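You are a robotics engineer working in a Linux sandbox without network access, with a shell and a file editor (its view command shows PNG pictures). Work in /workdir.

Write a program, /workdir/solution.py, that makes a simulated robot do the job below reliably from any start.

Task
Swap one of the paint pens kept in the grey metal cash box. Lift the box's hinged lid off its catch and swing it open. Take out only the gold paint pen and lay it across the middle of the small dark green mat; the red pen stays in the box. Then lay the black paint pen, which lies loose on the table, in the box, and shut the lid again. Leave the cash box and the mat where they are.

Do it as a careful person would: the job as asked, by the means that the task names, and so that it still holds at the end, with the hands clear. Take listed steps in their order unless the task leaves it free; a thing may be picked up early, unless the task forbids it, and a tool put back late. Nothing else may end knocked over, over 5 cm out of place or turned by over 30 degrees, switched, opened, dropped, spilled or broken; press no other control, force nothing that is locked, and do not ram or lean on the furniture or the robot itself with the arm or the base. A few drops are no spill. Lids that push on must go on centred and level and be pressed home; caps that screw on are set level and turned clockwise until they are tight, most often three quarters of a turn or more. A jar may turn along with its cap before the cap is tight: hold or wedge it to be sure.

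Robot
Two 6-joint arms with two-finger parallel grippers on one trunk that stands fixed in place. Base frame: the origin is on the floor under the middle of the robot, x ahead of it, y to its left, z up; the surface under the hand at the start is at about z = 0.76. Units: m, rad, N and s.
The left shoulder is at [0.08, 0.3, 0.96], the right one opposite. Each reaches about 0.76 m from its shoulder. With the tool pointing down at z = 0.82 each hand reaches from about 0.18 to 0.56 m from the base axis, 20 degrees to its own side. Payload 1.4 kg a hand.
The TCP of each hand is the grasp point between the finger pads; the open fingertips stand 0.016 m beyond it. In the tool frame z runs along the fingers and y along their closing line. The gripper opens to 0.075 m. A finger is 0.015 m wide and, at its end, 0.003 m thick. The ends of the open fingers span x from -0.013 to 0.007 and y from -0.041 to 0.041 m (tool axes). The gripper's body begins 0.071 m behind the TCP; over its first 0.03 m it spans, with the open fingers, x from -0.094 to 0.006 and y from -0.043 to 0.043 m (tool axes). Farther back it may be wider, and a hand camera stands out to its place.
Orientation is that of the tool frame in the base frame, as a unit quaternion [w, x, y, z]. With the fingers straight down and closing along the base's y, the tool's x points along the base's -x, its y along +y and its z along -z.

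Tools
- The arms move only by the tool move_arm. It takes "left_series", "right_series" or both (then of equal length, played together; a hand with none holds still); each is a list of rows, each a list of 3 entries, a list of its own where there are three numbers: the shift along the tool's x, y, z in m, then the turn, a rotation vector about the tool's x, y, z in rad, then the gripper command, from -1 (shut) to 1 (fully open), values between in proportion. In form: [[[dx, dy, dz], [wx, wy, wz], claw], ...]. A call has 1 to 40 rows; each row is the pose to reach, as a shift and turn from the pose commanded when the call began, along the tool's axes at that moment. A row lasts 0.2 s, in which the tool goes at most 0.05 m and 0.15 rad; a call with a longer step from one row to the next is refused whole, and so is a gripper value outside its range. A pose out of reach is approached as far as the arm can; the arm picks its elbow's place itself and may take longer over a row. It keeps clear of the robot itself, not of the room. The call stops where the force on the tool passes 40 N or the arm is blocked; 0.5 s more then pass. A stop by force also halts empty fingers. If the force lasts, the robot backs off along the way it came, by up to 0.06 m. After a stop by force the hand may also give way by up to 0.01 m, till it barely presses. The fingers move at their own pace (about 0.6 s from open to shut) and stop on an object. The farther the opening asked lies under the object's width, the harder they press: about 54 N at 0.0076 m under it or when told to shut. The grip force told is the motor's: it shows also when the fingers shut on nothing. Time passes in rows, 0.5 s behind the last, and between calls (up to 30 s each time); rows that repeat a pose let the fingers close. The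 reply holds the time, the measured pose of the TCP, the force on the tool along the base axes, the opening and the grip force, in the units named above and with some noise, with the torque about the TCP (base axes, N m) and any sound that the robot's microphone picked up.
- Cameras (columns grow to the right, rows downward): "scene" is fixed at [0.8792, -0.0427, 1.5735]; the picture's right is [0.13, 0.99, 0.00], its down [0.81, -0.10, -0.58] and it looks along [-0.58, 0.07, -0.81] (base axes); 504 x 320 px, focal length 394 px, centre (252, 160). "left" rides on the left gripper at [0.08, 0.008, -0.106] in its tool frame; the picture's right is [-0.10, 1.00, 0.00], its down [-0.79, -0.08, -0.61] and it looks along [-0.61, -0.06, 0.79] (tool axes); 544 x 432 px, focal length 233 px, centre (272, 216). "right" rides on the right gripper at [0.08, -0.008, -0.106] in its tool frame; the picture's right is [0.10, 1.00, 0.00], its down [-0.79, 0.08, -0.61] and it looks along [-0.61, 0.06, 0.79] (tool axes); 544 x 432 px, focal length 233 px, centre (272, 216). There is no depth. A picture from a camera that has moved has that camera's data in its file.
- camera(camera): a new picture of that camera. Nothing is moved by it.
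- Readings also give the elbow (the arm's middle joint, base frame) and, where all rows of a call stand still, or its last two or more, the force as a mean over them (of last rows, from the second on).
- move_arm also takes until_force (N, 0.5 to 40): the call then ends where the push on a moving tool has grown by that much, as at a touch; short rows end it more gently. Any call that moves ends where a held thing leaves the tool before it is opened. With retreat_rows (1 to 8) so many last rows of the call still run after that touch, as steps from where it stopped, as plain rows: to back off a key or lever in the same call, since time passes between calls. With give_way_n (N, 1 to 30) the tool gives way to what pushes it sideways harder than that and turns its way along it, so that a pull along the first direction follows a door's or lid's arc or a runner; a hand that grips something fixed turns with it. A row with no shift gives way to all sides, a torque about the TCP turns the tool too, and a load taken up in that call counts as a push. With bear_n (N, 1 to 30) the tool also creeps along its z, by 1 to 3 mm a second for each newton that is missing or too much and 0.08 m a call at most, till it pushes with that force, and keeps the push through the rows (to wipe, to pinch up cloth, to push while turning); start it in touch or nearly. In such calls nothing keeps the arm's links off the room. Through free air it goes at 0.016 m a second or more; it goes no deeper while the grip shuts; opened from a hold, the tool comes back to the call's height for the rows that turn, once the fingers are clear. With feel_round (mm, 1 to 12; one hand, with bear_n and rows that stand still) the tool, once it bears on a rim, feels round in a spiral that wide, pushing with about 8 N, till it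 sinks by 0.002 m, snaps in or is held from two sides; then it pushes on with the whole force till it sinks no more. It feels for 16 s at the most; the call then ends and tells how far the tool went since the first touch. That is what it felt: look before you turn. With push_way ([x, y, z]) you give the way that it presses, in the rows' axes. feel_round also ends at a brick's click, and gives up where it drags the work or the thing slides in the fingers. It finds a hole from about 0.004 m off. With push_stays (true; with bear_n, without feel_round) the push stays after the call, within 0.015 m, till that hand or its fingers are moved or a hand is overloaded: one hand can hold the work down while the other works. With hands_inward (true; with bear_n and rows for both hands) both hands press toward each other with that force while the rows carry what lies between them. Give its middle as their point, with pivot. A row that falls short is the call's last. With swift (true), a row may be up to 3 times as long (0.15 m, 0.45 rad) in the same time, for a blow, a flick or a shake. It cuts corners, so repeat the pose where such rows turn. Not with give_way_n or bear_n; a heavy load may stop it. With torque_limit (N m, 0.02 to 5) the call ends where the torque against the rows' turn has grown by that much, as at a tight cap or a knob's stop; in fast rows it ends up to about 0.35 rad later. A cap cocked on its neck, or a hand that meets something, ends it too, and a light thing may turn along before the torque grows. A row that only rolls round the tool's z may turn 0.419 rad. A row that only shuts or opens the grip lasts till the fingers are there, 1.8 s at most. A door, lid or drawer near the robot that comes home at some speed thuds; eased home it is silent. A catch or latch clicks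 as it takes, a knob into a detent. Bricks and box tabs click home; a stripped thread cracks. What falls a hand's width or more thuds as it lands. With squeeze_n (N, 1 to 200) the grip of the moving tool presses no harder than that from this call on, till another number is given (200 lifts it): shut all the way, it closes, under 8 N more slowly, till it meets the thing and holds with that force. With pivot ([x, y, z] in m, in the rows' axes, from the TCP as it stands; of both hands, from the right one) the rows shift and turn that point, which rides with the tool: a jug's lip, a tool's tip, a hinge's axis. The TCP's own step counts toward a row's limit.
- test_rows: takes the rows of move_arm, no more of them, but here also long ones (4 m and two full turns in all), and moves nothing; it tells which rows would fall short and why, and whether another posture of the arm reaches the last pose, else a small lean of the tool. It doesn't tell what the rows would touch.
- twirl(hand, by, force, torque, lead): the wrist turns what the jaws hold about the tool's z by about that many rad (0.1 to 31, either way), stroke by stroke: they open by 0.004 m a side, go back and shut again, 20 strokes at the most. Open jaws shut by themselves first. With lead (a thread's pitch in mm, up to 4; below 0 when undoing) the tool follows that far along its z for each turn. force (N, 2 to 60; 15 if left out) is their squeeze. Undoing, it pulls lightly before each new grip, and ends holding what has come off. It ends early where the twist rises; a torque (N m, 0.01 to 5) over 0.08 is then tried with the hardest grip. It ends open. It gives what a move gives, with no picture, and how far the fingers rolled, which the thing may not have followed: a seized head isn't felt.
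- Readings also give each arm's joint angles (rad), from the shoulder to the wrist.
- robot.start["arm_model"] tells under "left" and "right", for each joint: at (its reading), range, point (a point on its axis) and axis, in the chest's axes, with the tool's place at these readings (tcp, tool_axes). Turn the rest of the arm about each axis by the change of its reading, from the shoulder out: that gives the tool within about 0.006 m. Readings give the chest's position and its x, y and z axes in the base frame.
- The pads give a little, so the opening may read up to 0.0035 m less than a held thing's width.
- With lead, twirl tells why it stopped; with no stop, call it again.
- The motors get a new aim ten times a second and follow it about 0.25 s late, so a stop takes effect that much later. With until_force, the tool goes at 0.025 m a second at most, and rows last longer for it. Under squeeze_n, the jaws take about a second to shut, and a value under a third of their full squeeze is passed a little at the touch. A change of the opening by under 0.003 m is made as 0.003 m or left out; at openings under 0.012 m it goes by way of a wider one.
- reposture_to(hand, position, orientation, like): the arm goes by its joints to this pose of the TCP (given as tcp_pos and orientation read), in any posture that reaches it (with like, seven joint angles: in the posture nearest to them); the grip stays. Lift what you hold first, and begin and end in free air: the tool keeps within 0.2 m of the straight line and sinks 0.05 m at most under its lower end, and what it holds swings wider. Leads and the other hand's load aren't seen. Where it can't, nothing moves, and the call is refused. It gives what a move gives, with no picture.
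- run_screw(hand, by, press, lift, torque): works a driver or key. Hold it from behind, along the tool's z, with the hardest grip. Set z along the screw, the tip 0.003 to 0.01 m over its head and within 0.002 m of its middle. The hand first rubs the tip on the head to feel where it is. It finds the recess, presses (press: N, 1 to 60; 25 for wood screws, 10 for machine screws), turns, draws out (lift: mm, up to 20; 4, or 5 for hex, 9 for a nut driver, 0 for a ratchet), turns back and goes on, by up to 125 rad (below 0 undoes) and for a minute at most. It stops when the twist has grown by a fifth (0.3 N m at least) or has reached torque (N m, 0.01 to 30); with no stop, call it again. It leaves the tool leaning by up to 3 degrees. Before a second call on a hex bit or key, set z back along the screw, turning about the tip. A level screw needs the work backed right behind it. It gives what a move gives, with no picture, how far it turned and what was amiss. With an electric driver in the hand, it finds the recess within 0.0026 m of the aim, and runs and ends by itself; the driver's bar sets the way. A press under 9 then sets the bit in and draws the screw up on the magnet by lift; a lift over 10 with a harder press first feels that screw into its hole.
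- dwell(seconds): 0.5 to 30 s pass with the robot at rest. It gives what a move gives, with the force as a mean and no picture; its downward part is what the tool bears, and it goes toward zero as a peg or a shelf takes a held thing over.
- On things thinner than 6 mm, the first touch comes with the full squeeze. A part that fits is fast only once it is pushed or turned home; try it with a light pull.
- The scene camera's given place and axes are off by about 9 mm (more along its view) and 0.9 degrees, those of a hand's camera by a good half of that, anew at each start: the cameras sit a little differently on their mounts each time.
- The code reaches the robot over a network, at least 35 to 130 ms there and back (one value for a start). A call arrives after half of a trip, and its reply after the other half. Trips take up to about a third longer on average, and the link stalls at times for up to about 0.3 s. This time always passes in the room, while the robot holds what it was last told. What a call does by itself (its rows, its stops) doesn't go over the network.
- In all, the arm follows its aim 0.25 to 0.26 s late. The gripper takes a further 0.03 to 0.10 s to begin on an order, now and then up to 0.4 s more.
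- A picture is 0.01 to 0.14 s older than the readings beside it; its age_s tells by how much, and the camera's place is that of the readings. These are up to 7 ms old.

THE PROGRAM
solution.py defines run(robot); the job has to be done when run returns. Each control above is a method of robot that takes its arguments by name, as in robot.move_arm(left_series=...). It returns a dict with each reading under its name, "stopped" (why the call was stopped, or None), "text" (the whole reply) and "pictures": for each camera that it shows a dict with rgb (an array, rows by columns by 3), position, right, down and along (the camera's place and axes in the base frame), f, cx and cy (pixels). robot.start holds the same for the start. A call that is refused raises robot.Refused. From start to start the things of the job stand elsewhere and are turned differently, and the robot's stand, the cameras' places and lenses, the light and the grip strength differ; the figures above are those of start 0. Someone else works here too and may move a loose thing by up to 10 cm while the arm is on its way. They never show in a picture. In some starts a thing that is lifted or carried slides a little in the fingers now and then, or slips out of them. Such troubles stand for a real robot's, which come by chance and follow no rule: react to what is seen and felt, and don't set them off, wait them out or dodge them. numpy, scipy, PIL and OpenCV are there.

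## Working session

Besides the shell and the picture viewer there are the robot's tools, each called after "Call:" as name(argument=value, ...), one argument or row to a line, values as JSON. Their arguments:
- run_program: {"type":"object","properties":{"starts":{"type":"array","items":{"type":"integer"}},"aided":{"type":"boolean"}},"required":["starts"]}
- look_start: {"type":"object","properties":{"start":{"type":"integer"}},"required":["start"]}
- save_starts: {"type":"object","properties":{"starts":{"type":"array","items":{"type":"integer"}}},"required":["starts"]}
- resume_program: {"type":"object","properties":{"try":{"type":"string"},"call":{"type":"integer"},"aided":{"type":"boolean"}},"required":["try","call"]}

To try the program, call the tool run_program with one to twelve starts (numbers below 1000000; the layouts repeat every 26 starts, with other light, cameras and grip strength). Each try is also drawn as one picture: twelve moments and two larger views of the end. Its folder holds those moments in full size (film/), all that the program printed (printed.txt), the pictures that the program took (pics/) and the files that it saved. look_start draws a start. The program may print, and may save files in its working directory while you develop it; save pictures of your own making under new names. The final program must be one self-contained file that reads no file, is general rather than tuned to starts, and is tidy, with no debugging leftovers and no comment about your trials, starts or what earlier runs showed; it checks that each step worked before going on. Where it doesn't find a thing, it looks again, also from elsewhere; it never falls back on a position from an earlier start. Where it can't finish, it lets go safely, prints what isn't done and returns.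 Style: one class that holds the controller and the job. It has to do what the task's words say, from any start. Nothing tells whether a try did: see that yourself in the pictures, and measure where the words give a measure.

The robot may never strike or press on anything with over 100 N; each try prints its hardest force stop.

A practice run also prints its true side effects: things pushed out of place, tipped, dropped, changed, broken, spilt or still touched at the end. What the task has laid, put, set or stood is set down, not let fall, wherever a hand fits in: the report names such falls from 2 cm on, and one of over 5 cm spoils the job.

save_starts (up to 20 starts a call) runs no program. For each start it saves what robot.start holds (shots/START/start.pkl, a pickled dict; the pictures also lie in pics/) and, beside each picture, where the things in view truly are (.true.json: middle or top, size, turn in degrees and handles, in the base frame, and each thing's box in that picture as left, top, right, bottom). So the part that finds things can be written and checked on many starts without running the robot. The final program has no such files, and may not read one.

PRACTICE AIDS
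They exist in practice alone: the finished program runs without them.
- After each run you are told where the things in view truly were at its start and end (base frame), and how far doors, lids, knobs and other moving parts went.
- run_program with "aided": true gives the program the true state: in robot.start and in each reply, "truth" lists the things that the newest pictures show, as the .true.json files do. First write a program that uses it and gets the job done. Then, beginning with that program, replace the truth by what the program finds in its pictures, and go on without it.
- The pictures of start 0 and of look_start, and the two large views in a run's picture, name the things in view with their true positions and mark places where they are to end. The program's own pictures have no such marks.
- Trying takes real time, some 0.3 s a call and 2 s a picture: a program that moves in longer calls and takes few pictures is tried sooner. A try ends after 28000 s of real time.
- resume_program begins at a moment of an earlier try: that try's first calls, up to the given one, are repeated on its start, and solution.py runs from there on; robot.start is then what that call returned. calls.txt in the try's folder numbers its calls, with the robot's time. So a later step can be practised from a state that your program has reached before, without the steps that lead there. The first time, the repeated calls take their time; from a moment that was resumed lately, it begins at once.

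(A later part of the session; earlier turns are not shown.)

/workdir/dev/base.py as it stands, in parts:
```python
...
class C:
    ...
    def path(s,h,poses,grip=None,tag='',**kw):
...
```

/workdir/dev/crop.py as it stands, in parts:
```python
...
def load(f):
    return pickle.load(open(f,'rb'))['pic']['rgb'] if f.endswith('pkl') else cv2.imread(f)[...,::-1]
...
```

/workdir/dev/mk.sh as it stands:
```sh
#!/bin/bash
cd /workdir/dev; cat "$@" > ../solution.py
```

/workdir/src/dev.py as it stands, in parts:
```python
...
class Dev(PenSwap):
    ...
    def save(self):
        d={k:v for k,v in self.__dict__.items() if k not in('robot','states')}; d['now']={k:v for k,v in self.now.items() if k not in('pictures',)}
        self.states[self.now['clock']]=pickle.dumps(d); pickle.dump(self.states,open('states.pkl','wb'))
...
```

```bash
cd /workdir/src; ls -la . ../dev; cat mk.sh; cat 00_head.py 10_motion.py
```

```text
.:
total 100
drwxr-xr-x 2 agent agent  4096 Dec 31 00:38 .
drwxr-xr-x 9 agent agent  4096 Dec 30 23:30 ..
-rw-r--r-- 1 agent agent  2334 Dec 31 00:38 00_head.py
-rw-r--r-- 1 agent agent  7584 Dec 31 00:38 10_motion.py
-rw-r--r-- 1 agent agent  5784 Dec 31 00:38 30_catch.py
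-rw-r--r-- 1 agent agent  3703 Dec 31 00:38 40_lid.py
-rw-r--r-- 1 agent agent  2339 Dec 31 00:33 dev.py
-rw-r--r-- 1 agent agent   527 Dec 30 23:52 emb.py
-rwxr-xr-x 1 agent agent   115 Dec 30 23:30 mk.sh
-rw-r--r-- 1 agent agent   515 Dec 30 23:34 off.py
-rw-r--r-- 1 agent agent  2718 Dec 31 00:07 old_40_lid_handle.txt
-rw-r--r-- 1 agent agent 11106 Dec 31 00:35 state.txt
-rw-r--r-- 1 agent agent   227 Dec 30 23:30 t1.py
-rw-r--r-- 1 agent agent  1172 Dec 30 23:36 t2.py
-rw-r--r-- 1 agent agent  1143 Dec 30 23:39 t3.py
-rw-r--r-- 1 agent agent   203 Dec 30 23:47 t4.py
-rw-r--r-- 1 agent agent  1280 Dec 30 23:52 t5.py
-rw-r--r-- 1 agent agent  1418 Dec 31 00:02 t6.py
-rw-r--r-- 1 agent agent   253 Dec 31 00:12 t7.py
-rw-r--r-- 1 agent agent   889 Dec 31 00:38 t8.py
-rw-r--r-- 1 agent agent   270 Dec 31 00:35 t9.py

../dev:
total 180
drwxr-xr-x 2 agent agent 4096 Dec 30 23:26 .
drwxr-xr-x 9 agent agent 4096 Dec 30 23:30 ..
-rw-r--r-- 1 agent agent 4511 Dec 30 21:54 base.py
-rw-r--r-- 1 agent agent 9084 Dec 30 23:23 base2.py
-rw-r--r-- 1 agent agent  548 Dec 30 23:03 cmd.py
-rw-r--r-- 1 agent agent  640 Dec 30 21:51 crop.py
-rw-r--r-- 1 agent agent  806 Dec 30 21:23 e1.py
-rw-r--r-- 1 agent agent 1044 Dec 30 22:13 e10.py
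-rw-r--r-- 1 agent agent  733 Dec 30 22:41 e11.py
-rw-r--r-- 1 agent agent 1320 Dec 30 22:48 e12.py
-rw-r--r-- 1 agent agent 1084 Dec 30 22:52 e13.py
-rw-r--r-- 1 agent agent 1304 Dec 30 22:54 e14.py
-rw-r--r-- 1 agent agent  588 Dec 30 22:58 e15.py
-rw-r--r-- 1 agent agent  995 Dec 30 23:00 e16.py
-rw-r--r-- 1 agent agent  821 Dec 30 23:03 e17.py
-rw-r--r-- 1 agent agent 1660 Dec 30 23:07 e18.py
-rw-r--r-- 1 agent agent 1558 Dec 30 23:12 e19.py
-rw-r--r-- 1 agent agent  803 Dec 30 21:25 e2.py
-rw-r--r-- 1 agent agent 1669 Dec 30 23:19 e20.py
-rw-r--r-- 1 agent agent 1872 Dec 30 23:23 e21.py
-rw-r--r-- 1 agent agent 1749 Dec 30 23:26 e22.py
-rw-r--r-- 1 agent agent  959 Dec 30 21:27 e3.py
-rw-r--r-- 1 agent agent  821 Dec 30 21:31 e4.py
-rw-r--r-- 1 agent agent  668 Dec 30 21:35 e5.py
-rw-r--r-- 1 agent agent  628 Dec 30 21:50 e6.py
-rw-r--r-- 1 agent agent 1287 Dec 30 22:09 e7.py
-rw-r--r-- 1 agent agent  975 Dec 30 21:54 e8.py
-rw-r--r-- 1 agent agent  830 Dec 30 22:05 e9.py
-rw-r--r-- 1 agent agent 1361 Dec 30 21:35 fitk.py
-rw-r--r-- 1 agent agent  762 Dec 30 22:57 fo.py
-rw-r--r-- 1 agent agent 1268 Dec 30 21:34 kin.py
-rw-r--r-- 1 agent agent  559 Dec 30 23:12 lag.py
-rw-r--r-- 1 agent agent  702 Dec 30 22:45 lay.py
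-rwxr-xr-x 1 agent agent   55 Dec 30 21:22 mk.sh
-rw-r--r-- 1 agent agent 1412 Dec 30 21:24 ov.py
-rw-r--r-- 1 agent agent  505 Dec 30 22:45 r1.py
-rw-r--r-- 1 agent agent  582 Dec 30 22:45 r2.py
-rw-r--r-- 1 agent agent  512 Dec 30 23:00 r3.py
-rw-r--r-- 1 agent agent  605 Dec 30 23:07 r4.py
-rw-r--r-- 1 agent agent 1420 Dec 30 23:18 r5.py
-rw-r--r-- 1 agent agent  518 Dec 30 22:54 rs.py
-rw-r--r-- 1 agent agent  665 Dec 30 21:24 view.py
#!/bin/bash
cd /workdir/src; cat [0-9][0-9]_*.py dev.py "$@" > ../solution.py; python -m py_compile ../solution.py
"""Swap the gold paint pen in the cash box for the black one on the table."""
import cv2
import numpy as np
from scipy.optimize import least_squares
from scipy.spatial.transform import Rotation

HANDS = ("left", "right")
JOINTS = [0, 1, 3, 4, 5, 6]                               # the readings that are real joints
STIFFNESS = np.array([80.0, 80, 80, 10, 10, 10])          # N m / rad
FRICTION = np.array([0.4, 1.0, 1.1, 0.13, 0.1, 0.1])      # N m
ELBOW = 3
BEFORE_BOX = [0.2, 0.8, 0, 1.9, -0.5, 0.5, 0.8]           # postures that seed the inverse kinematics
BEHIND_BOX = [0, 1, 0, 1.4, 1, 0.7, 1.4]
BEHIND_LID = [0.1, 0, 0, 2.2, 0, 1, -0.3]
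UP = np.array([0.0, 0.0, 1.0])
DOWN = np.diag([-1.0, 1.0, -1.0])
TIP = np.array([-0.003, 0.0, 0.016])                      # between the fingertips, tool frame
HEEL = np.array([0.004, -0.0375, 0.016])                  # corner of the right hand's lower finger
TABLE = 0.76
WALL = 0.084                                              # the cash box's half width
HINGE = np.array([0.0, 0.086, 0.054])                     # in the box's frame
LEVER_X = -0.013                                          # where along the lip the finger levers
LID_DEPTH = 0.024                                         # from the lid's rim to its ceiling
PROPPED = 11                                              # degrees that the lid is open on the finger


def turn(axis, degrees):
    return Rotation.from_euler(axis, degrees, degrees=True).as_matrix()


def rotvec(matrix):
    return Rotation.from_matrix(matrix).as_rotvec()


def rotmat(vector):
    return Rotation.from_rotvec(vector).as_matrix()


def pointing(azimuth, tilt, roll=0.0):
    """Fingers down, tilted toward the azimuth, then rolled about the base's x."""
    return turn("x", roll) @ turn("z", azimuth) @ turn("y", -tilt) @ DOWN


def placed(point, axes, offset=TIP):
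    """The TCP pose that puts a point of the tool at a point of the room."""
    return np.asarray(point, float) - axes @ offset, axes


class Unfinished(Exception):
    """A step that cannot be completed."""


class PenSwap:
    def __init__(self, robot):
        self.robot = robot
        self.now = robot.start
        self.model = robot.start["arm_model"]
        self.aim = {hand: self.pose(hand) for hand in HANDS}
        self.claw = {hand: 1.0 for hand in HANDS}

    # ------------------------------------------------------------------ kinematics

    def pose(self, hand):
        w, x, y, z = self.now[hand + "_orientation"]
        return np.array(self.now[hand + "_tcp_pos"]), Rotation.from_quat([x, y, z, w]).as_matrix()

    def point(self, hand, offset=TIP):
        position, axes = self.pose(hand)
        return position + axes @ offset

    def angles(self, hand):
        return np.array(self.now[hand + "_joint angles"])

    def gap(self, hand):
        return self.now[hand + "_finger_gap"]

    def forward(self, hand, angles):
        """TCP position, tool axes and Jacobian at these joint angles."""
        arm = self.model[hand]
        axes, shift, lines = np.eye(3), np.zeros(3), []
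        for j in JOINTS:
            axis, centre = np.array(arm["axis"][j]), np.array(arm["point"][j])
            axis /= np.linalg.norm(axis)
            lines.append((axes @ axis, axes @ centre + shift))
            step = rotmat(axis * (angles[j] - arm["at"][j]))
            shift, axes = shift + axes @ (centre - step @ centre), axes @ step
        tcp = axes @ arm["tcp"] + shift
        jacobian = np.array([np.r_[np.cross(a, tcp - c), a] for a, c in lines]).T
        return tcp + self.now["chest position"], axes @ np.transpose(arm["tool_axes"]), jacobian

    def inverse(self, hand, pose, seed=None):
        """Joint angles for a pose and their least distance from a limit (-1 if out of reach)."""
        angles = self.angles(hand) if seed is None else np.array(seed, float)
        low, high = np.transpose(self.model[hand]["range"])
        for _ in range(40):
            position, axes, jacobian = self.forward(hand, angles)
            error = np.r_[pose[0] - position, rotvec(pose[1] @ axes.T)]
            if np.abs(error).max() < 2e-4:
                return angles, np.minimum(angles - low, high - angles)[JOINTS].min()
            step = np.linalg.solve(jacobian.T @ jacobian + 1e-4 * np.eye(6), jacobian.T @ error)
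            angles[JOINTS] += step * min(1.0, 0.4 / np.abs(step).max())
            angles = np.clip(angles, low, high)
        return angles, -1.0

    def reachable(self, hand, poses, seed):
        """The first of these poses that the arm reaches with room to spare."""
        for pose in poses:
            angles, margin = self.inverse(hand, pose, seed)
            if margin > 0.15 and angles[ELBOW] > 0.6:
                return pose
        raise Unfinished(f"a place is out of the {hand} arm's reach")

    def pushing(self, hand, point, axes, force, offset=TIP):
        """The command under which the soft arm pushes with this force at this point."""
        position = placed(point, axes, offset)[0]
        angles = self.inverse(hand, (position, axes))[0]
        before, before_axes, jacobian = self.forward(hand, angles)
        angles[JOINTS] += jacobian.T @ np.r_[force, np.cross(axes @ offset, force)] / STIFFNESS
        after, after_axes, _ = self.forward(hand, angles)
        return position + after - before, after_axes @ before_axes.T @ axes

    def push_of(self, hand, offset=TIP):
        """The force that the tool exerts, from how far the joints trail their command."""
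        (position, axes), (aim, aim_axes) = self.pose(hand), self.aim[hand]
        angles = self.angles(hand)
        here, here_axes, jacobian = self.forward(hand, angles)
        aimed = self.inverse(hand, (here + aim - position, aim_axes @ axes.T @ here_axes))[0]
        levers = jacobian[:3].T + np.cross(jacobian[3:].T, axes @ offset)
        torques = STIFFNESS * (aimed - angles)[JOINTS]
        return np.linalg.lstsq(levers / FRICTION[:, None], torques / FRICTION, rcond=None)[0]

    # ------------------------------------------------------------------ motion

    def play(self, paths, **options):
        """Run lists of poses; false if the robot stopped or cut the call short."""
        for first in range(0, max(map(len, paths.values())), 40):
            series = {}
            for hand, path in paths.items():
                origin, axes = self.aim[hand]
                series[hand + "_series"] = [
                    [(axes.T @ (p - origin)).tolist(), rotvec(axes.T @ r).tolist(), self.claw[hand]]
                    for p, r in path[first:first + 40]]
            self.now = self.robot.move_arm(**series, **options)
            cut = self.now["stopped"] or any(
                words in self.now["text"] for words in ("out of reach", "would meet"))
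            for hand, path in paths.items():
                self.aim[hand] = self.pose(hand) if cut else path[first:first + 40][-1]
            if cut:
                return False
        return True

    def glide(self, *stations, step=0.04, swing=0.13, hold=0, **options):
        """Move the commands of one hand or both along straight lines from station to station."""
        paths = {hand: [self.aim[hand]] for hand in stations[0]}
        for goals in stations:
            starts = {hand: paths[hand][-1] for hand in goals}
            moves = {hand: (p - starts[hand][0], rotvec(starts[hand][1].T @ r))
                     for hand, (p, r) in goals.items()}
            rows = max(int(max(np.linalg.norm(d) / step, np.linalg.norm(w) / swing)) + 1
                       for d, w in moves.values())
            for hand, (d, w) in moves.items():
                paths[hand] += [(starts[hand][0] + s * d, starts[hand][1] @ rotmat(s * w))
                                for s in np.arange(1, rows + 1) / rows]
        return self.play({hand: path[1:] + path[-1:] * hold for hand, path in paths.items()}, **options)

    def travel(self, goals, seeds=None):
        """Move through free air with all joints turning evenly, which keeps them in range."""
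        ends = {}
        for hand, goal in goals.items():
            start = self.inverse(hand, self.aim[hand])[0]
            end, margin = self.inverse(hand, goal, (seeds or {}).get(hand, start))
            if margin < 0:
                raise Unfinished(f"a pose is out of the {hand} arm's reach")
            ends[hand] = start, end
        rows = 1
        while True:
            paths = {hand: [self.forward(hand, a + (b - a) * i / rows)[:2] for i in range(rows + 1)]
                     for hand, (a, b) in ends.items()}
            worst = max(max(np.linalg.norm(q - p) / 0.045, np.linalg.norm(rotvec(r.T @ s)) / 0.14)
                        for path in paths.values() for (p, r), (q, s) in zip(path, path[1:]))
            if worst <= 1:
                return self.play({hand: path[1:] for hand, path in paths.items()})
            rows = max(rows + 1, int(rows * worst))

    def settle(self, goals, tolerance=0.0015, rounds=4, **options):
        """Glide to poses in free air and take up what the joints' friction leaves over."""
        self.glide(goals, **options)
        for _ in range(rounds):
            nudges = {}
            for hand, (goal, goal_axes) in goals.items():
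                (position, axes), (aim, aim_axes) = self.pose(hand), self.aim[hand]
                if tolerance < np.linalg.norm(goal - position) < 0.025:
                    nudges[hand] = (aim + 0.8 * (goal - position),
                                    rotmat(0.8 * rotvec(goal_axes @ axes.T)) @ aim_axes)
            if not nudges:
                break
            self.glide(nudges)

    def set_gap(self, hand, gap, **options):
        self.claw[hand] = float(np.clip(gap / 0.0375 - 1, -1, 1))
        self.play({hand: [self.aim[hand]] * 3}, **options)

    def picture(self, camera):
        return self.robot.camera(camera=camera)["pictures"][camera]
```

```bash
cd /workdir/src; cat 30_catch.py 40_lid.py dev.py t7.py t8.py
```

```text
    # ------------------------------------------------------------------ the catch

    def on_box(self, x, y, z):
        """A point given in the box's frame: x along it, y from the lock to the hinge, z up."""
        return self.box_centre + self.box_axes @ [x, y, z]

    def in_box(self, point):
        return self.box_axes.T @ (point - self.box_centre)

    def blade(self, roll):
        """Right hand facing the lock, one edge of its lower finger raised by roll degrees."""
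        roll, pitch, skew = np.radians([roll, 15 + 0.45 * roll, 11])
        edge = np.array([np.sqrt(np.cos(roll) ** 2 - np.sin(skew) ** 2), -np.sin(skew), np.sin(roll)])
        azimuth = np.arctan2(edge[1], edge[0]) + np.arccos(np.tan(pitch) * edge[2] / np.hypot(*edge[:2]))
        along = np.cos(pitch) * np.array([np.cos(azimuth), np.sin(azimuth), -np.tan(pitch)])
        return self.box_axes @ np.array([-edge, np.cross(along, -edge), along]).T

    def backing(self, point):
        """Left hand behind the box, its open fingers as square to the rear wall as reach allows."""
        poses = [placed(self.on_box(*point), self.box_axes @ pointing(90 + yaw, -54))
                 for yaw in range(0, 25, 4)]
        return self.reachable("left", poses, BEHIND_BOX)

    def clamp(self, *stages):
        """Squeeze the box between the hands, by stages of (squeeze, lift, roll); gives the contacts."""
        backing = self.backing(self.rear)[1]
        self.glide(*[{"right": self.pushing("right", self.on_box(*self.front), self.blade(roll),
                                            self.box_axes @ [0, squeeze, lift], HEEL),
                      "left": self.pushing("left", self.on_box(*self.rear), backing,
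                                           self.box_axes @ [0, -squeeze, -0.14 * squeeze])}
                     for squeeze, lift, roll in stages], step=0.012, swing=0.07)
        self.note(f"clamp {stages[-1]}")
        return self.in_box(self.point("right", HEEL)), self.in_box(self.point("left"))

    def beside_box(self, clearance, height):
        return {"right": placed(self.on_box(LEVER_X, -WALL - clearance, height), self.blade(0), HEEL),
                "left": self.backing([LEVER_X, WALL + clearance, height + 0.004])}

    def close_in(self):
        """Bring the hands to either side of the box, the right finger below the lid's lip."""
        self.claw = {hand: 1.0 for hand in HANDS}
        self.travel(self.beside_box(0.06, 0.11), {"right": BEFORE_BOX, "left": BEHIND_BOX})
        self.glide(self.beside_box(0.05, 0.04))
        self.settle(self.beside_box(0.035, 0.04), 0.003)
        self.front = np.array([LEVER_X, -WALL - 0.035, 0.04])
        self.rear = np.array([LEVER_X, WALL + 0.035, 0.044])

    def touch_walls(self):
        """Creep in from both sides, too lightly to slide the box, until both hands touch it."""
        for squeeze in (2.8, 5.0):
            for _ in range(16):
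                front, rear = self.clamp((squeeze, 0, 0))
                moved = max(front[1] - self.front[1], self.rear[1] - rear[1])
                self.front[1], self.rear[1] = front[1], rear[1]
                if moved < 0.001:
                    break
        if abs(self.rear[1] - self.front[1] - 2 * WALL) > 0.025:
            raise Unfinished("the hands do not meet the cash box")
        shift = np.array([0, (self.front[1] + self.rear[1]) / 2, 0])
        self.box_centre = self.on_box(*shift)
        self.front, self.rear = self.front - shift, self.rear - shift

    def seat_finger(self):
        """Raise the right finger, just off the wall, until the lip stops it."""
        wall = self.front[1]
        self.front[1] = wall - 0.004
        self.clamp((0, 0, 0))
        for _ in range(8):
            front, _ = self.clamp((0, 4.5, 0))
            risen, self.front[2] = front[2] - self.front[2], front[2]
            if risen < 0.001:
                break
        self.front[1] = wall

    def lever_catch(self, squeeze):
        """Roll the finger between the wall's top edge and the lip; true if the lid then lifts."""
        wall, back, seat = self.front[1], self.rear[1], self.front[2]
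        for share in (0.5, 1.0):
            front, rear = self.clamp((share * squeeze, 3.5, 0))
            flex = (front[1] - self.front[1] + self.rear[1] - rear[1]) / 2
            self.front[1] += flex
            self.rear[1] -= flex
        pressed = front[1]
        front, _ = self.clamp((squeeze, 3, 10), (squeeze, 3, 20))
        if abs(front[2] - seat - 0.002) < 0.009 and front[1] < pressed + 0.008:
            stages, roll = [(0.9 * squeeze, 3, 28), (0.75 * squeeze, 3, 35), (0.6 * squeeze, 3.5, 41)], 41
        else:
            stages, roll = [], 20
            self.front[2] = max(front[2], seat)
        front, _ = self.clamp(*stages, (0.3 * squeeze, 4.5, roll), (1.0, 4.5, roll))
        self.front[1], self.rear[1] = wall, back
        for _ in range(6):
            if front[2] > seat + 0.02:
                return True
            self.front[2] = front[2]
            front, _ = self.clamp((2.0, 4.5, roll))
        self.front[2] = 0.04
        self.clamp((0, 0, roll))
        self.clamp((0, 0, 0))
        return False

    def release_catch(self):
        """Lift the lid off its catch and prop it on the right finger."""
        self.close_in()
        for squeeze in (15, 20, 25, 25):
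            self.touch_walls()
            self.seat_finger()
            wall, seat = self.front[1:]
            if self.lever_catch(squeeze):
                self.front[1:] = wall + 0.012, seat + 0.018
                self.clamp((2.0, 2.5, 25))
                self.front[1:] = wall + 0.018, seat + 0.022
                self.clamp((1.5, 2.5, 5))
                return
        raise Unfinished("the lid does not come off its catch")

    # ------------------------------------------------------------------ the lid

    def on_lid(self, angle, x, radius, height):
        """A point of the lid, by its distance from the hinge and its height over the rim."""
        return self.on_box(*(HINGE + turn("x", -angle) @ [x, -radius, height]))

    def under_lid(self, angle):
        """The right hand's pose with its lower finger bearing the lid from inside."""
        share = np.clip((angle - PROPPED) / 30, 0, 1)
        axes = rotmat(self.box_axes @ np.radians([19 * share, 0, 0])) @ self.blade(5)
        return placed(self.on_lid(angle, LEVER_X, 0.152 - 0.006 * share, LID_DEPTH * share ** 2),
                      axes, HEEL)

    def behind_lid(self, angle, away=0.0):
        """The left hand's pose with its shut fingers on the outside of the raised lid."""
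        return placed(self.on_lid(angle, -0.02, 0.14, LID_DEPTH + 0.004 + away),
                      self.box_axes @ pointing(-45, 60))

    def sweep(self, hand, pose_at, start, end, pace=3.0):
        angles = np.linspace(start, end, int(abs(end - start) / pace) + 2)[1:]
        self.play({hand: [pose_at(angle) for angle in angles]})
        self.note(f"sweep {hand} {end}")

    def open_lid(self):
        """Push the propped lid over its balance point and ease it onto its stop."""
        self.glide({"left": self.backing([LEVER_X, WALL + 0.03, 0.06])},
                   {"left": self.backing([LEVER_X, WALL + 0.05, 0.12])})
        self.claw["left"] = -0.9
        self.travel({"left": self.behind_lid(97)}, {"left": BEHIND_LID})
        self.sweep("right", self.under_lid, PROPPED, 89)
        self.sweep("left", self.behind_lid, 97, 116, 2.0)

    def at_handle(self, angle, away=0.0, lift=0.0):
        """The left hand's command at the lid's handle, pulling the lid up with lift newtons."""
        swing = self.box_axes @ turn("x", -angle)
        return self.pushing("left", self.on_lid(angle, 0, HINGE[1], 0.031 + away),
                            swing @ pointing(0, 35), swing @ [0, 0, lift])

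    def lower_lid(self):
        """Tip the lid over onto the right finger and let it down on that; gives its angle."""
        self.sweep("left", self.behind_lid, 116, 68, 2.0)
        self.sweep("right", self.under_lid, 64, 22)
        tip, axes = self.in_box(self.point("right", HEEL)), self.box_axes.T @ self.pose("right")[1]
        rim = tip - axes[:, 2] * (tip[1] + 0.077) / axes[1, 2]
        return np.degrees(np.arcsin((rim[2] - HINGE[2]) / 0.17))

    def shut_lid(self):
        """Take the lowered lid by its handle, set it on its catch and press it home."""
        angle = self.lower_lid()
        print("angle", angle)
        self.claw["left"] = 0.2
        self.travel({"left": self.at_handle(angle, 0.06)})
        self.settle({"left": self.at_handle(angle, 0.025)}, 0.002)
        self.note("above")
        self.glide({"left": self.at_handle(angle, -0.003, -2.0)}, step=0.01, hold=1)
        self.note("down")
        self.set_gap("left", 0.005)
        self.note(f"grip {self.gap('left')} {self.now['left_grasp_force']}")
        self.sweep("left", lambda a: self.at_handle(a, lift=5.0), angle, angle + 7, 2.0)
        position, axes = self.pose("right")
        self.glide({"right": (position + self.box_axes @ [0, -0.085, 0.004], axes)}, step=0.02)
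        self.note("out")
        self.sweep("left", lambda a: self.at_handle(a, lift=2.0), angle + 7, 0, 2.0)
        self.glide({"left": self.at_handle(0, lift=-10.0)}, step=0.01, hold=1)
        self.note("pressed")
        self.glide({"left": self.at_handle(0)})
        self.set_gap("left", 0.04)
        self.glide({"left": self.at_handle(0, 0.07)})
        self.note("shut")


import pickle, base64
np.set_printoptions(precision=4, suppress=True, linewidth=170)
class Dev(PenSwap):
    def __init__(self, robot, state=None):
        if state:
            self.__dict__.update(pickle.loads(base64.b64decode(state))); self.robot=robot; self.now={**self.now,**robot.start}
        else:
            super().__init__(robot); self.calls=0; self.seen={}
        self.states={}; self.remember(robot.start)
    def remember(self,r):
        t=r.get('truth') or []
        if isinstance(t,dict): t=t['things']
        self.last=[x for x in t if 'centre' in x]
    def truth(self,name): return [x for x in self.last if x['name']==name]
    def save(self):
        d={k:v for k,v in self.__dict__.items() if k not in('robot','states')}; d['now']={k:v for k,v in self.now.items() if k not in('pictures',)}
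        self.states[self.now['clock']]=pickle.dumps(d); pickle.dump(self.states,open('states.pkl','wb'))
    def play(self,paths,**o):
        ok=super().play(paths,**o); self.remember(self.now); self.save()
        extra=[l for l in self.now['text'].split('\n') if not l.startswith(('stops so far','clock','left_','right_','chest','left joints','right joints'))]
        if extra: print('   ',self.now['clock'],[e[:150] for e in extra])
        return ok
    def picture(self,cam):
        r=self.robot.camera(camera=cam); self.remember(r); pic=r['pictures'][cam]; self.calls+=1
        d={k:v for k,v in {**self.now,**r}.items() if k!='pictures'}; d['pic']=dict(pic); d['box']=(getattr(self,'box_centre',None),getattr(self,'box_axes',None))
        pickle.dump(d,open(f'{self.calls:02d}_{cam}.pkl','wb')); return pic
    def state(self):
        l=self.truth('cash box lid'); b=self.truth('cash box')
        if not(l and b): return ''
        return f"lid {l[0]['now']} box {((np.array(b[0]['centre'][:2])-self.box_centre[:2])*1000).round(0)} {b[0]['yaw']} {b[0]['tilt']}"
    quiet=False
    def note(self,tag):
        if self.quiet: return
        print(f"{self.now['clock']:.1f}",tag,'R',(self.in_box(self.point('right',HEEL))*1000).round(1),self.push_of('right',HEEL).round(1),'L',(self.in_box(self.point('left'))*1000).round(0),self.push_of('left').round(0),self.state())
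    def true_box(self):
        b=self.truth('cash box')[0]; self.box_centre=np.r_[b['centre'][:2],TABLE]; self.box_axes=turn('z',b['yaw'])
def run(robot):
    self=c=Dev(robot); c.true_box(); c.quiet=True; c.picture('scene')
    c.release_catch(); c.quiet=False; c.note('released')
    c.open_lid(); c.picture('scene')
    c.glide({'right':c.under_lid(64)}); c.note('ready')
    c.shut_lid()
def run(robot):
    self=c=Dev(robot); c.true_box(); c.picture('scene')
    c.release_catch(); c.quiet=False; c.note('released')
    c.open_lid()
    c.glide({'right':c.under_lid(55)})
    for tilt,roll in ((5,0),(10,0),(15,0),(15,6),(20,8),(25,10)):
        R=pointing(0,tilt,roll)
        q,m=c.inverse('right',placed(c.on_box(-0.05,-0.008,0.0),R),[0.8,1.2,0,1.0,1,1.5,0.8])
        if m>0.1 and q[3]>0.6: break
    print(tilt,roll,q)
    c.travel({'right':placed(c.on_box(-0.05,-0.03,0.11),R)},{'right':q}); c.picture('right'); c.picture('scene')
    c.claw['right']=0.6
    c.settle({'right':placed(c.on_box(-0.055,-0.008,0.04),R)}); c.picture('right')
    p=c.point('right')
    for i in range(20):
        c.glide({'right':c.pushing('right',p,R,[0,0,-4.0])}); z=c.point('right')[2]; d=p[2]-z; p[2]=z

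        if d<0.0007: break
    c.picture('right'); c.picture('scene'); c.note('')
```

```bash
cd /workdir; cat dev/crop.py dev/lay.py src/off.py src/emb.py; ls runs | tail -12; ls runs/047_start18 runs/047_start18/pics; cat shots/0/pics/000_scene.true.json | head -c 3000
```

```text
import sys,pickle,numpy as np,cv2
def load(f):
    return pickle.load(open(f,'rb'))['pic']['rgb'] if f.endswith('pkl') else cv2.imread(f)[...,::-1]
def crop(f,x0,y0,x1,y1,S,g=0.6):
    im=cv2.resize(load(f)[y0:y1,x0:x1],None,fx=S,fy=S,interpolation=cv2.INTER_CUBIC)
    return np.clip(255*(im/255.)**g,0,255).astype(np.uint8)
def save(ims,cols,out='/workdir/pics/v.png'):
    h=max(i.shape[0] for i in ims); w=max(i.shape[1] for i in ims)
    W=np.zeros((h*((len(ims)+cols-1)//cols),w*cols,3),np.uint8)
    for k,i in enumerate(ims): W[(k//cols)*h:(k//cols)*h+i.shape[0],(k%cols)*w:(k%cols)*w+i.shape[1]]=i
    cv2.imwrite(out,W[...,::-1])
import json,glob,numpy as np,pickle
def things(n):
    out=[]
    for f in sorted(glob.glob(f'/workdir/shots/{n}/pics/*.true.json')):
        d=json.load(open(f)); d=d['things'] if isinstance(d,dict) else d
        for t in d:
            if not any(o['name']==t['name'] and o.get('centre')==t.get('centre') for o in out): out.append(t)
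    return out
if __name__=='__main__':
  for n in range(40):
    T=things(n)
    b=[t for t in T if t['name']=='cash box'][0]; m=[t for t in T if t['name']=='small craft mat' and 'centre' in t][0]
    pens=[(t['centre'][:2],t['yaw']) for t in T if t['name']=='paint pen' and 'centre' in t]
    print(n,b['centre'][:2],b['yaw'],'mat',m['centre'][:2],m['yaw'],pens)
import sys,pickle,glob,numpy as np
def source():
    src=''.join(open(f).read() for f in sorted(glob.glob('/workdir/src/[0-9][0-9]_*.py')))+open('/workdir/src/dev.py').read()
    g={}; exec(compile(src,'sol','exec'),g); return g
G=source(); globals().update({k:v for k,v in G.items() if not k.startswith('__')})
def states(run):
    S=pickle.load(open(f'/workdir/runs/{run}/states.pkl','rb')); out={}
    for t,b in S.items():
        c=Dev.__new__(Dev); c.__dict__.update(pickle.loads(b)); out[t]=c
    return out
import sys,pickle,base64,re
run,call=sys.argv[1],int(sys.argv[2])
S=pickle.load(open(f'/workdir/runs/{run}/states.pkl','rb'))
calls={int(l.split()[0]):float(l.split()[1]) for l in open(f'/workdir/runs/{run}/calls.txt') if l[0].isdigit()}
t=min(S,key=lambda k:abs(k-calls[call])); print('call',call,'clock',calls[call],'state',t,file=sys.stderr)
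d=pickle.loads(S[t]); d['now']={k:v for k,v in d['now'].items() if k!='truth'}
open('/workdir/src/state.txt','w').write('\nSTATE="'+base64.b64encode(pickle.dumps(d)).decode()+'"\n')
041_start10
041_start8
042_start18
042_start25
042_start9
043_start10
044_start10
045_start10
046_start25
047_start10
047_start18
047_start25
runs/047_start18:
01_scene.pkl
02_right.pkl
03_scene.pkl
04_right.pkl
05_right.pkl
06_scene.pkl
calls.txt
film
film.png
pics
printed.txt
solution.py
states.pkl

runs/047_start18/pics:
000_left.json
000_left.png
000_right.json
000_right.png
000_scene.json
000_scene.png
001_scene.json
001_scene.png
038_right.json
038_right.png
039_scene.json
039_scene.png
042_right.json
042_right.png
046_right.json
046_right.png
047_scene.json
047_scene.png
{"time_s": 0.0, "things": [{"name": "cash box lid", "centre": [0.52, 0.098, 0.836], "handles": [[0.52, 0.013, 0.82]], "moves": "turns", "axis": [-1.0, 0.0, 0.0], "pivot": [0.52, 0.186, 0.814], "now": -0.0, "shut_open": [0.0, 105.0], "box": [255, 169, 356, 289]}, {"name": "small craft mat", "centre": [0.524, -0.116, 0.761], "size": [0.08, 0.05, 0.003], "yaw": 78.0, "tilt": 0, "foot_top_z": [0.76, 0.763], "box": [182, 237, 222, 262]}, {"name": "paint pen", "centre": [0.386, -0.08, 0.766], "size": [0.011, 0.011, 0.128], "yaw": -90.0, "tilt": 90, "foot_top_z": [0.76, 0.772], "box": [211, 181, 218, 217]}, {"name": "paint pen cap", "centre": [0.333, -0.081, 0.766], "size": [0.014, 0.013, 0.043], "yaw": -90.0, "tilt": 90, "foot_top_z": [0.76, 0.773], "box": [209, 167, 216, 182]}, {"name": "cash box", "centre": [0.52, 0.1, 0.786], "size": [0.25, 0.168, 0.053], "yaw": 0.0, "tilt": 0, "foot_top_z": [0.76, 0.813], "box": [255, 188, 354, 294]}, {"name": "paint pen", "centre": [0.536, 0.1, 0.77], "size": [0.011, 0.011, 0.128], "yaw":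 -90.0, "tilt": 90, "foot_top_z": [0.764, 0.776]}, {"name": "tape backing", "centre": [0.624, -0.136, 0.76], "corners": [[0.663, -0.152, 0.76], [0.66, -0.116, 0.76], [0.586, -0.12, 0.76], [0.588, -0.156, 0.76]], "top_z": 0.76, "own_corners": [[0.66, -0.116, 0.76], [0.586, -0.12, 0.76], [0.588, -0.156, 0.76], [0.663, -0.152, 0.76]], "lies_open": 1.0, "box": [184, 278, 205, 317]}, {"name": "tape backing", "centre": [0.677, -0.243, 0.76], "corners": [[0.701, -0.255, 0.76], [0.68, -0.216, 0.76], [0.653, -0.23, 0.76], [0.674, -0.269, 0.76]], "top_z": 0.761, "own_corners": [[0.68, -0.216, 0.76], [0.653, -0.23, 0.76], [0.674, -0.269, 0.76], [0.701, -0.255, 0.76]], "lies_open": 1.0}, {"name": "35 dollar hang tag", "centre": [0.395, 0.587, 0.76], "size": [0.04, 0.001, 0.094], "yaw": 180.0, "tilt": 90, "foot_top_z": [0.76, 0.761], "box": [459, 160, 502, 177]}, {"name": "50 dollar hang tag", "centre": [0.452, 0.587, 0.76], "size": [0.04, 0.001, 0.094], "yaw": -177.0, "tilt": 90, "foot_top_z": [0.76, 0.761], "box": [469, 179, 504, 198]}, {"name": "25 dollar hang tag", "centre": [0.338, 0.587, 0.76], "size": [0.04, 0.001, 0.094], "yaw": 177.0, "tilt": 90, "foot_top_z": [0.76, 0.761], "box": [451, 144, 491, 158]}, {"name": "ribbon offcut", "centre": [0.69, -0.367, 0.762], "corners": [[0.739, -0.376, 0.77], [0.657, -0.335, 0.766], [0.662, -0.379, 0.764], [0.707, -0.407, 0.769]], "top_z": 0.77}, {"name": "paper scrap", "centre": [0.683, -0.502, 0.761], "corners": [[0.741, -0.504, 0.76], [0.729, -0.466, 0.76], [0.624, -0.5, 0.76], [0.636, -0.538, 0.76]], "top_z": 0.761, "own_corners": [[0.729, -0.466, 0.76], [0.624, -0.5, 0.76], [0.636, -0.538, 0.76], [0.741, -0.504, 0.76]], "lies_open": 1.0}, {"name": "packed bath pouf", "centre": [0.696, 0.517, 0.815], "size": [0.09, 0.047, 0.11], "yaw":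 -86.0, "tilt": 0, "foot_top_z": [0.76, 0.87]}, {"name": "fern gift bow", "centre": [0.703, 0.491, 0.986], "size": [0.092, 0.06, 0.13], "yaw": -88.0, "tilt": 2, 
```

```bash
cd /workdir; cat > dev/sheet.py <<'E'
import sys,pickle,numpy as np,cv2
from PIL import Image
def rgb(p):
    return np.asarray(pickle.load(open(p,'rb'))['pic']['rgb'])
def sheet(ims,cols,out='/workdir/pics/v.png',scale=1):
    h=max(i.shape[0] for i in ims); w=max(i.shape[1] for i in ims)
    rows=(len(ims)+cols-1)//cols
    S=np.zeros((rows*h,cols*w,3),np.uint8)
    for k,i in enumerate(ims):
        if i.ndim==2: i=np.dstack([i]*3)
        S[k//cols*h:k//cols*h+i.shape[0],k%cols*w:k%cols*w+i.shape[1]]=i
    if scale!=1: S=cv2.resize(S,None,fx=scale,fy=scale,interpolation=cv2.INTER_CUBIC)
    Image.fromarray(S).save(out)
E
python - <<'E'
import sys; sys.path.insert(0,'/workdir/dev')
from sheet import *
ims=[]
for r in ['042_start9','047_start18','047_start25','047_start10']:
    for n in ['02_right','04_right','05_right']:
        ims.append(rgb(f'/workdir/runs/{r}/{n}.pkl'))
sheet(ims,3)
E
```

```text
(no output)
```

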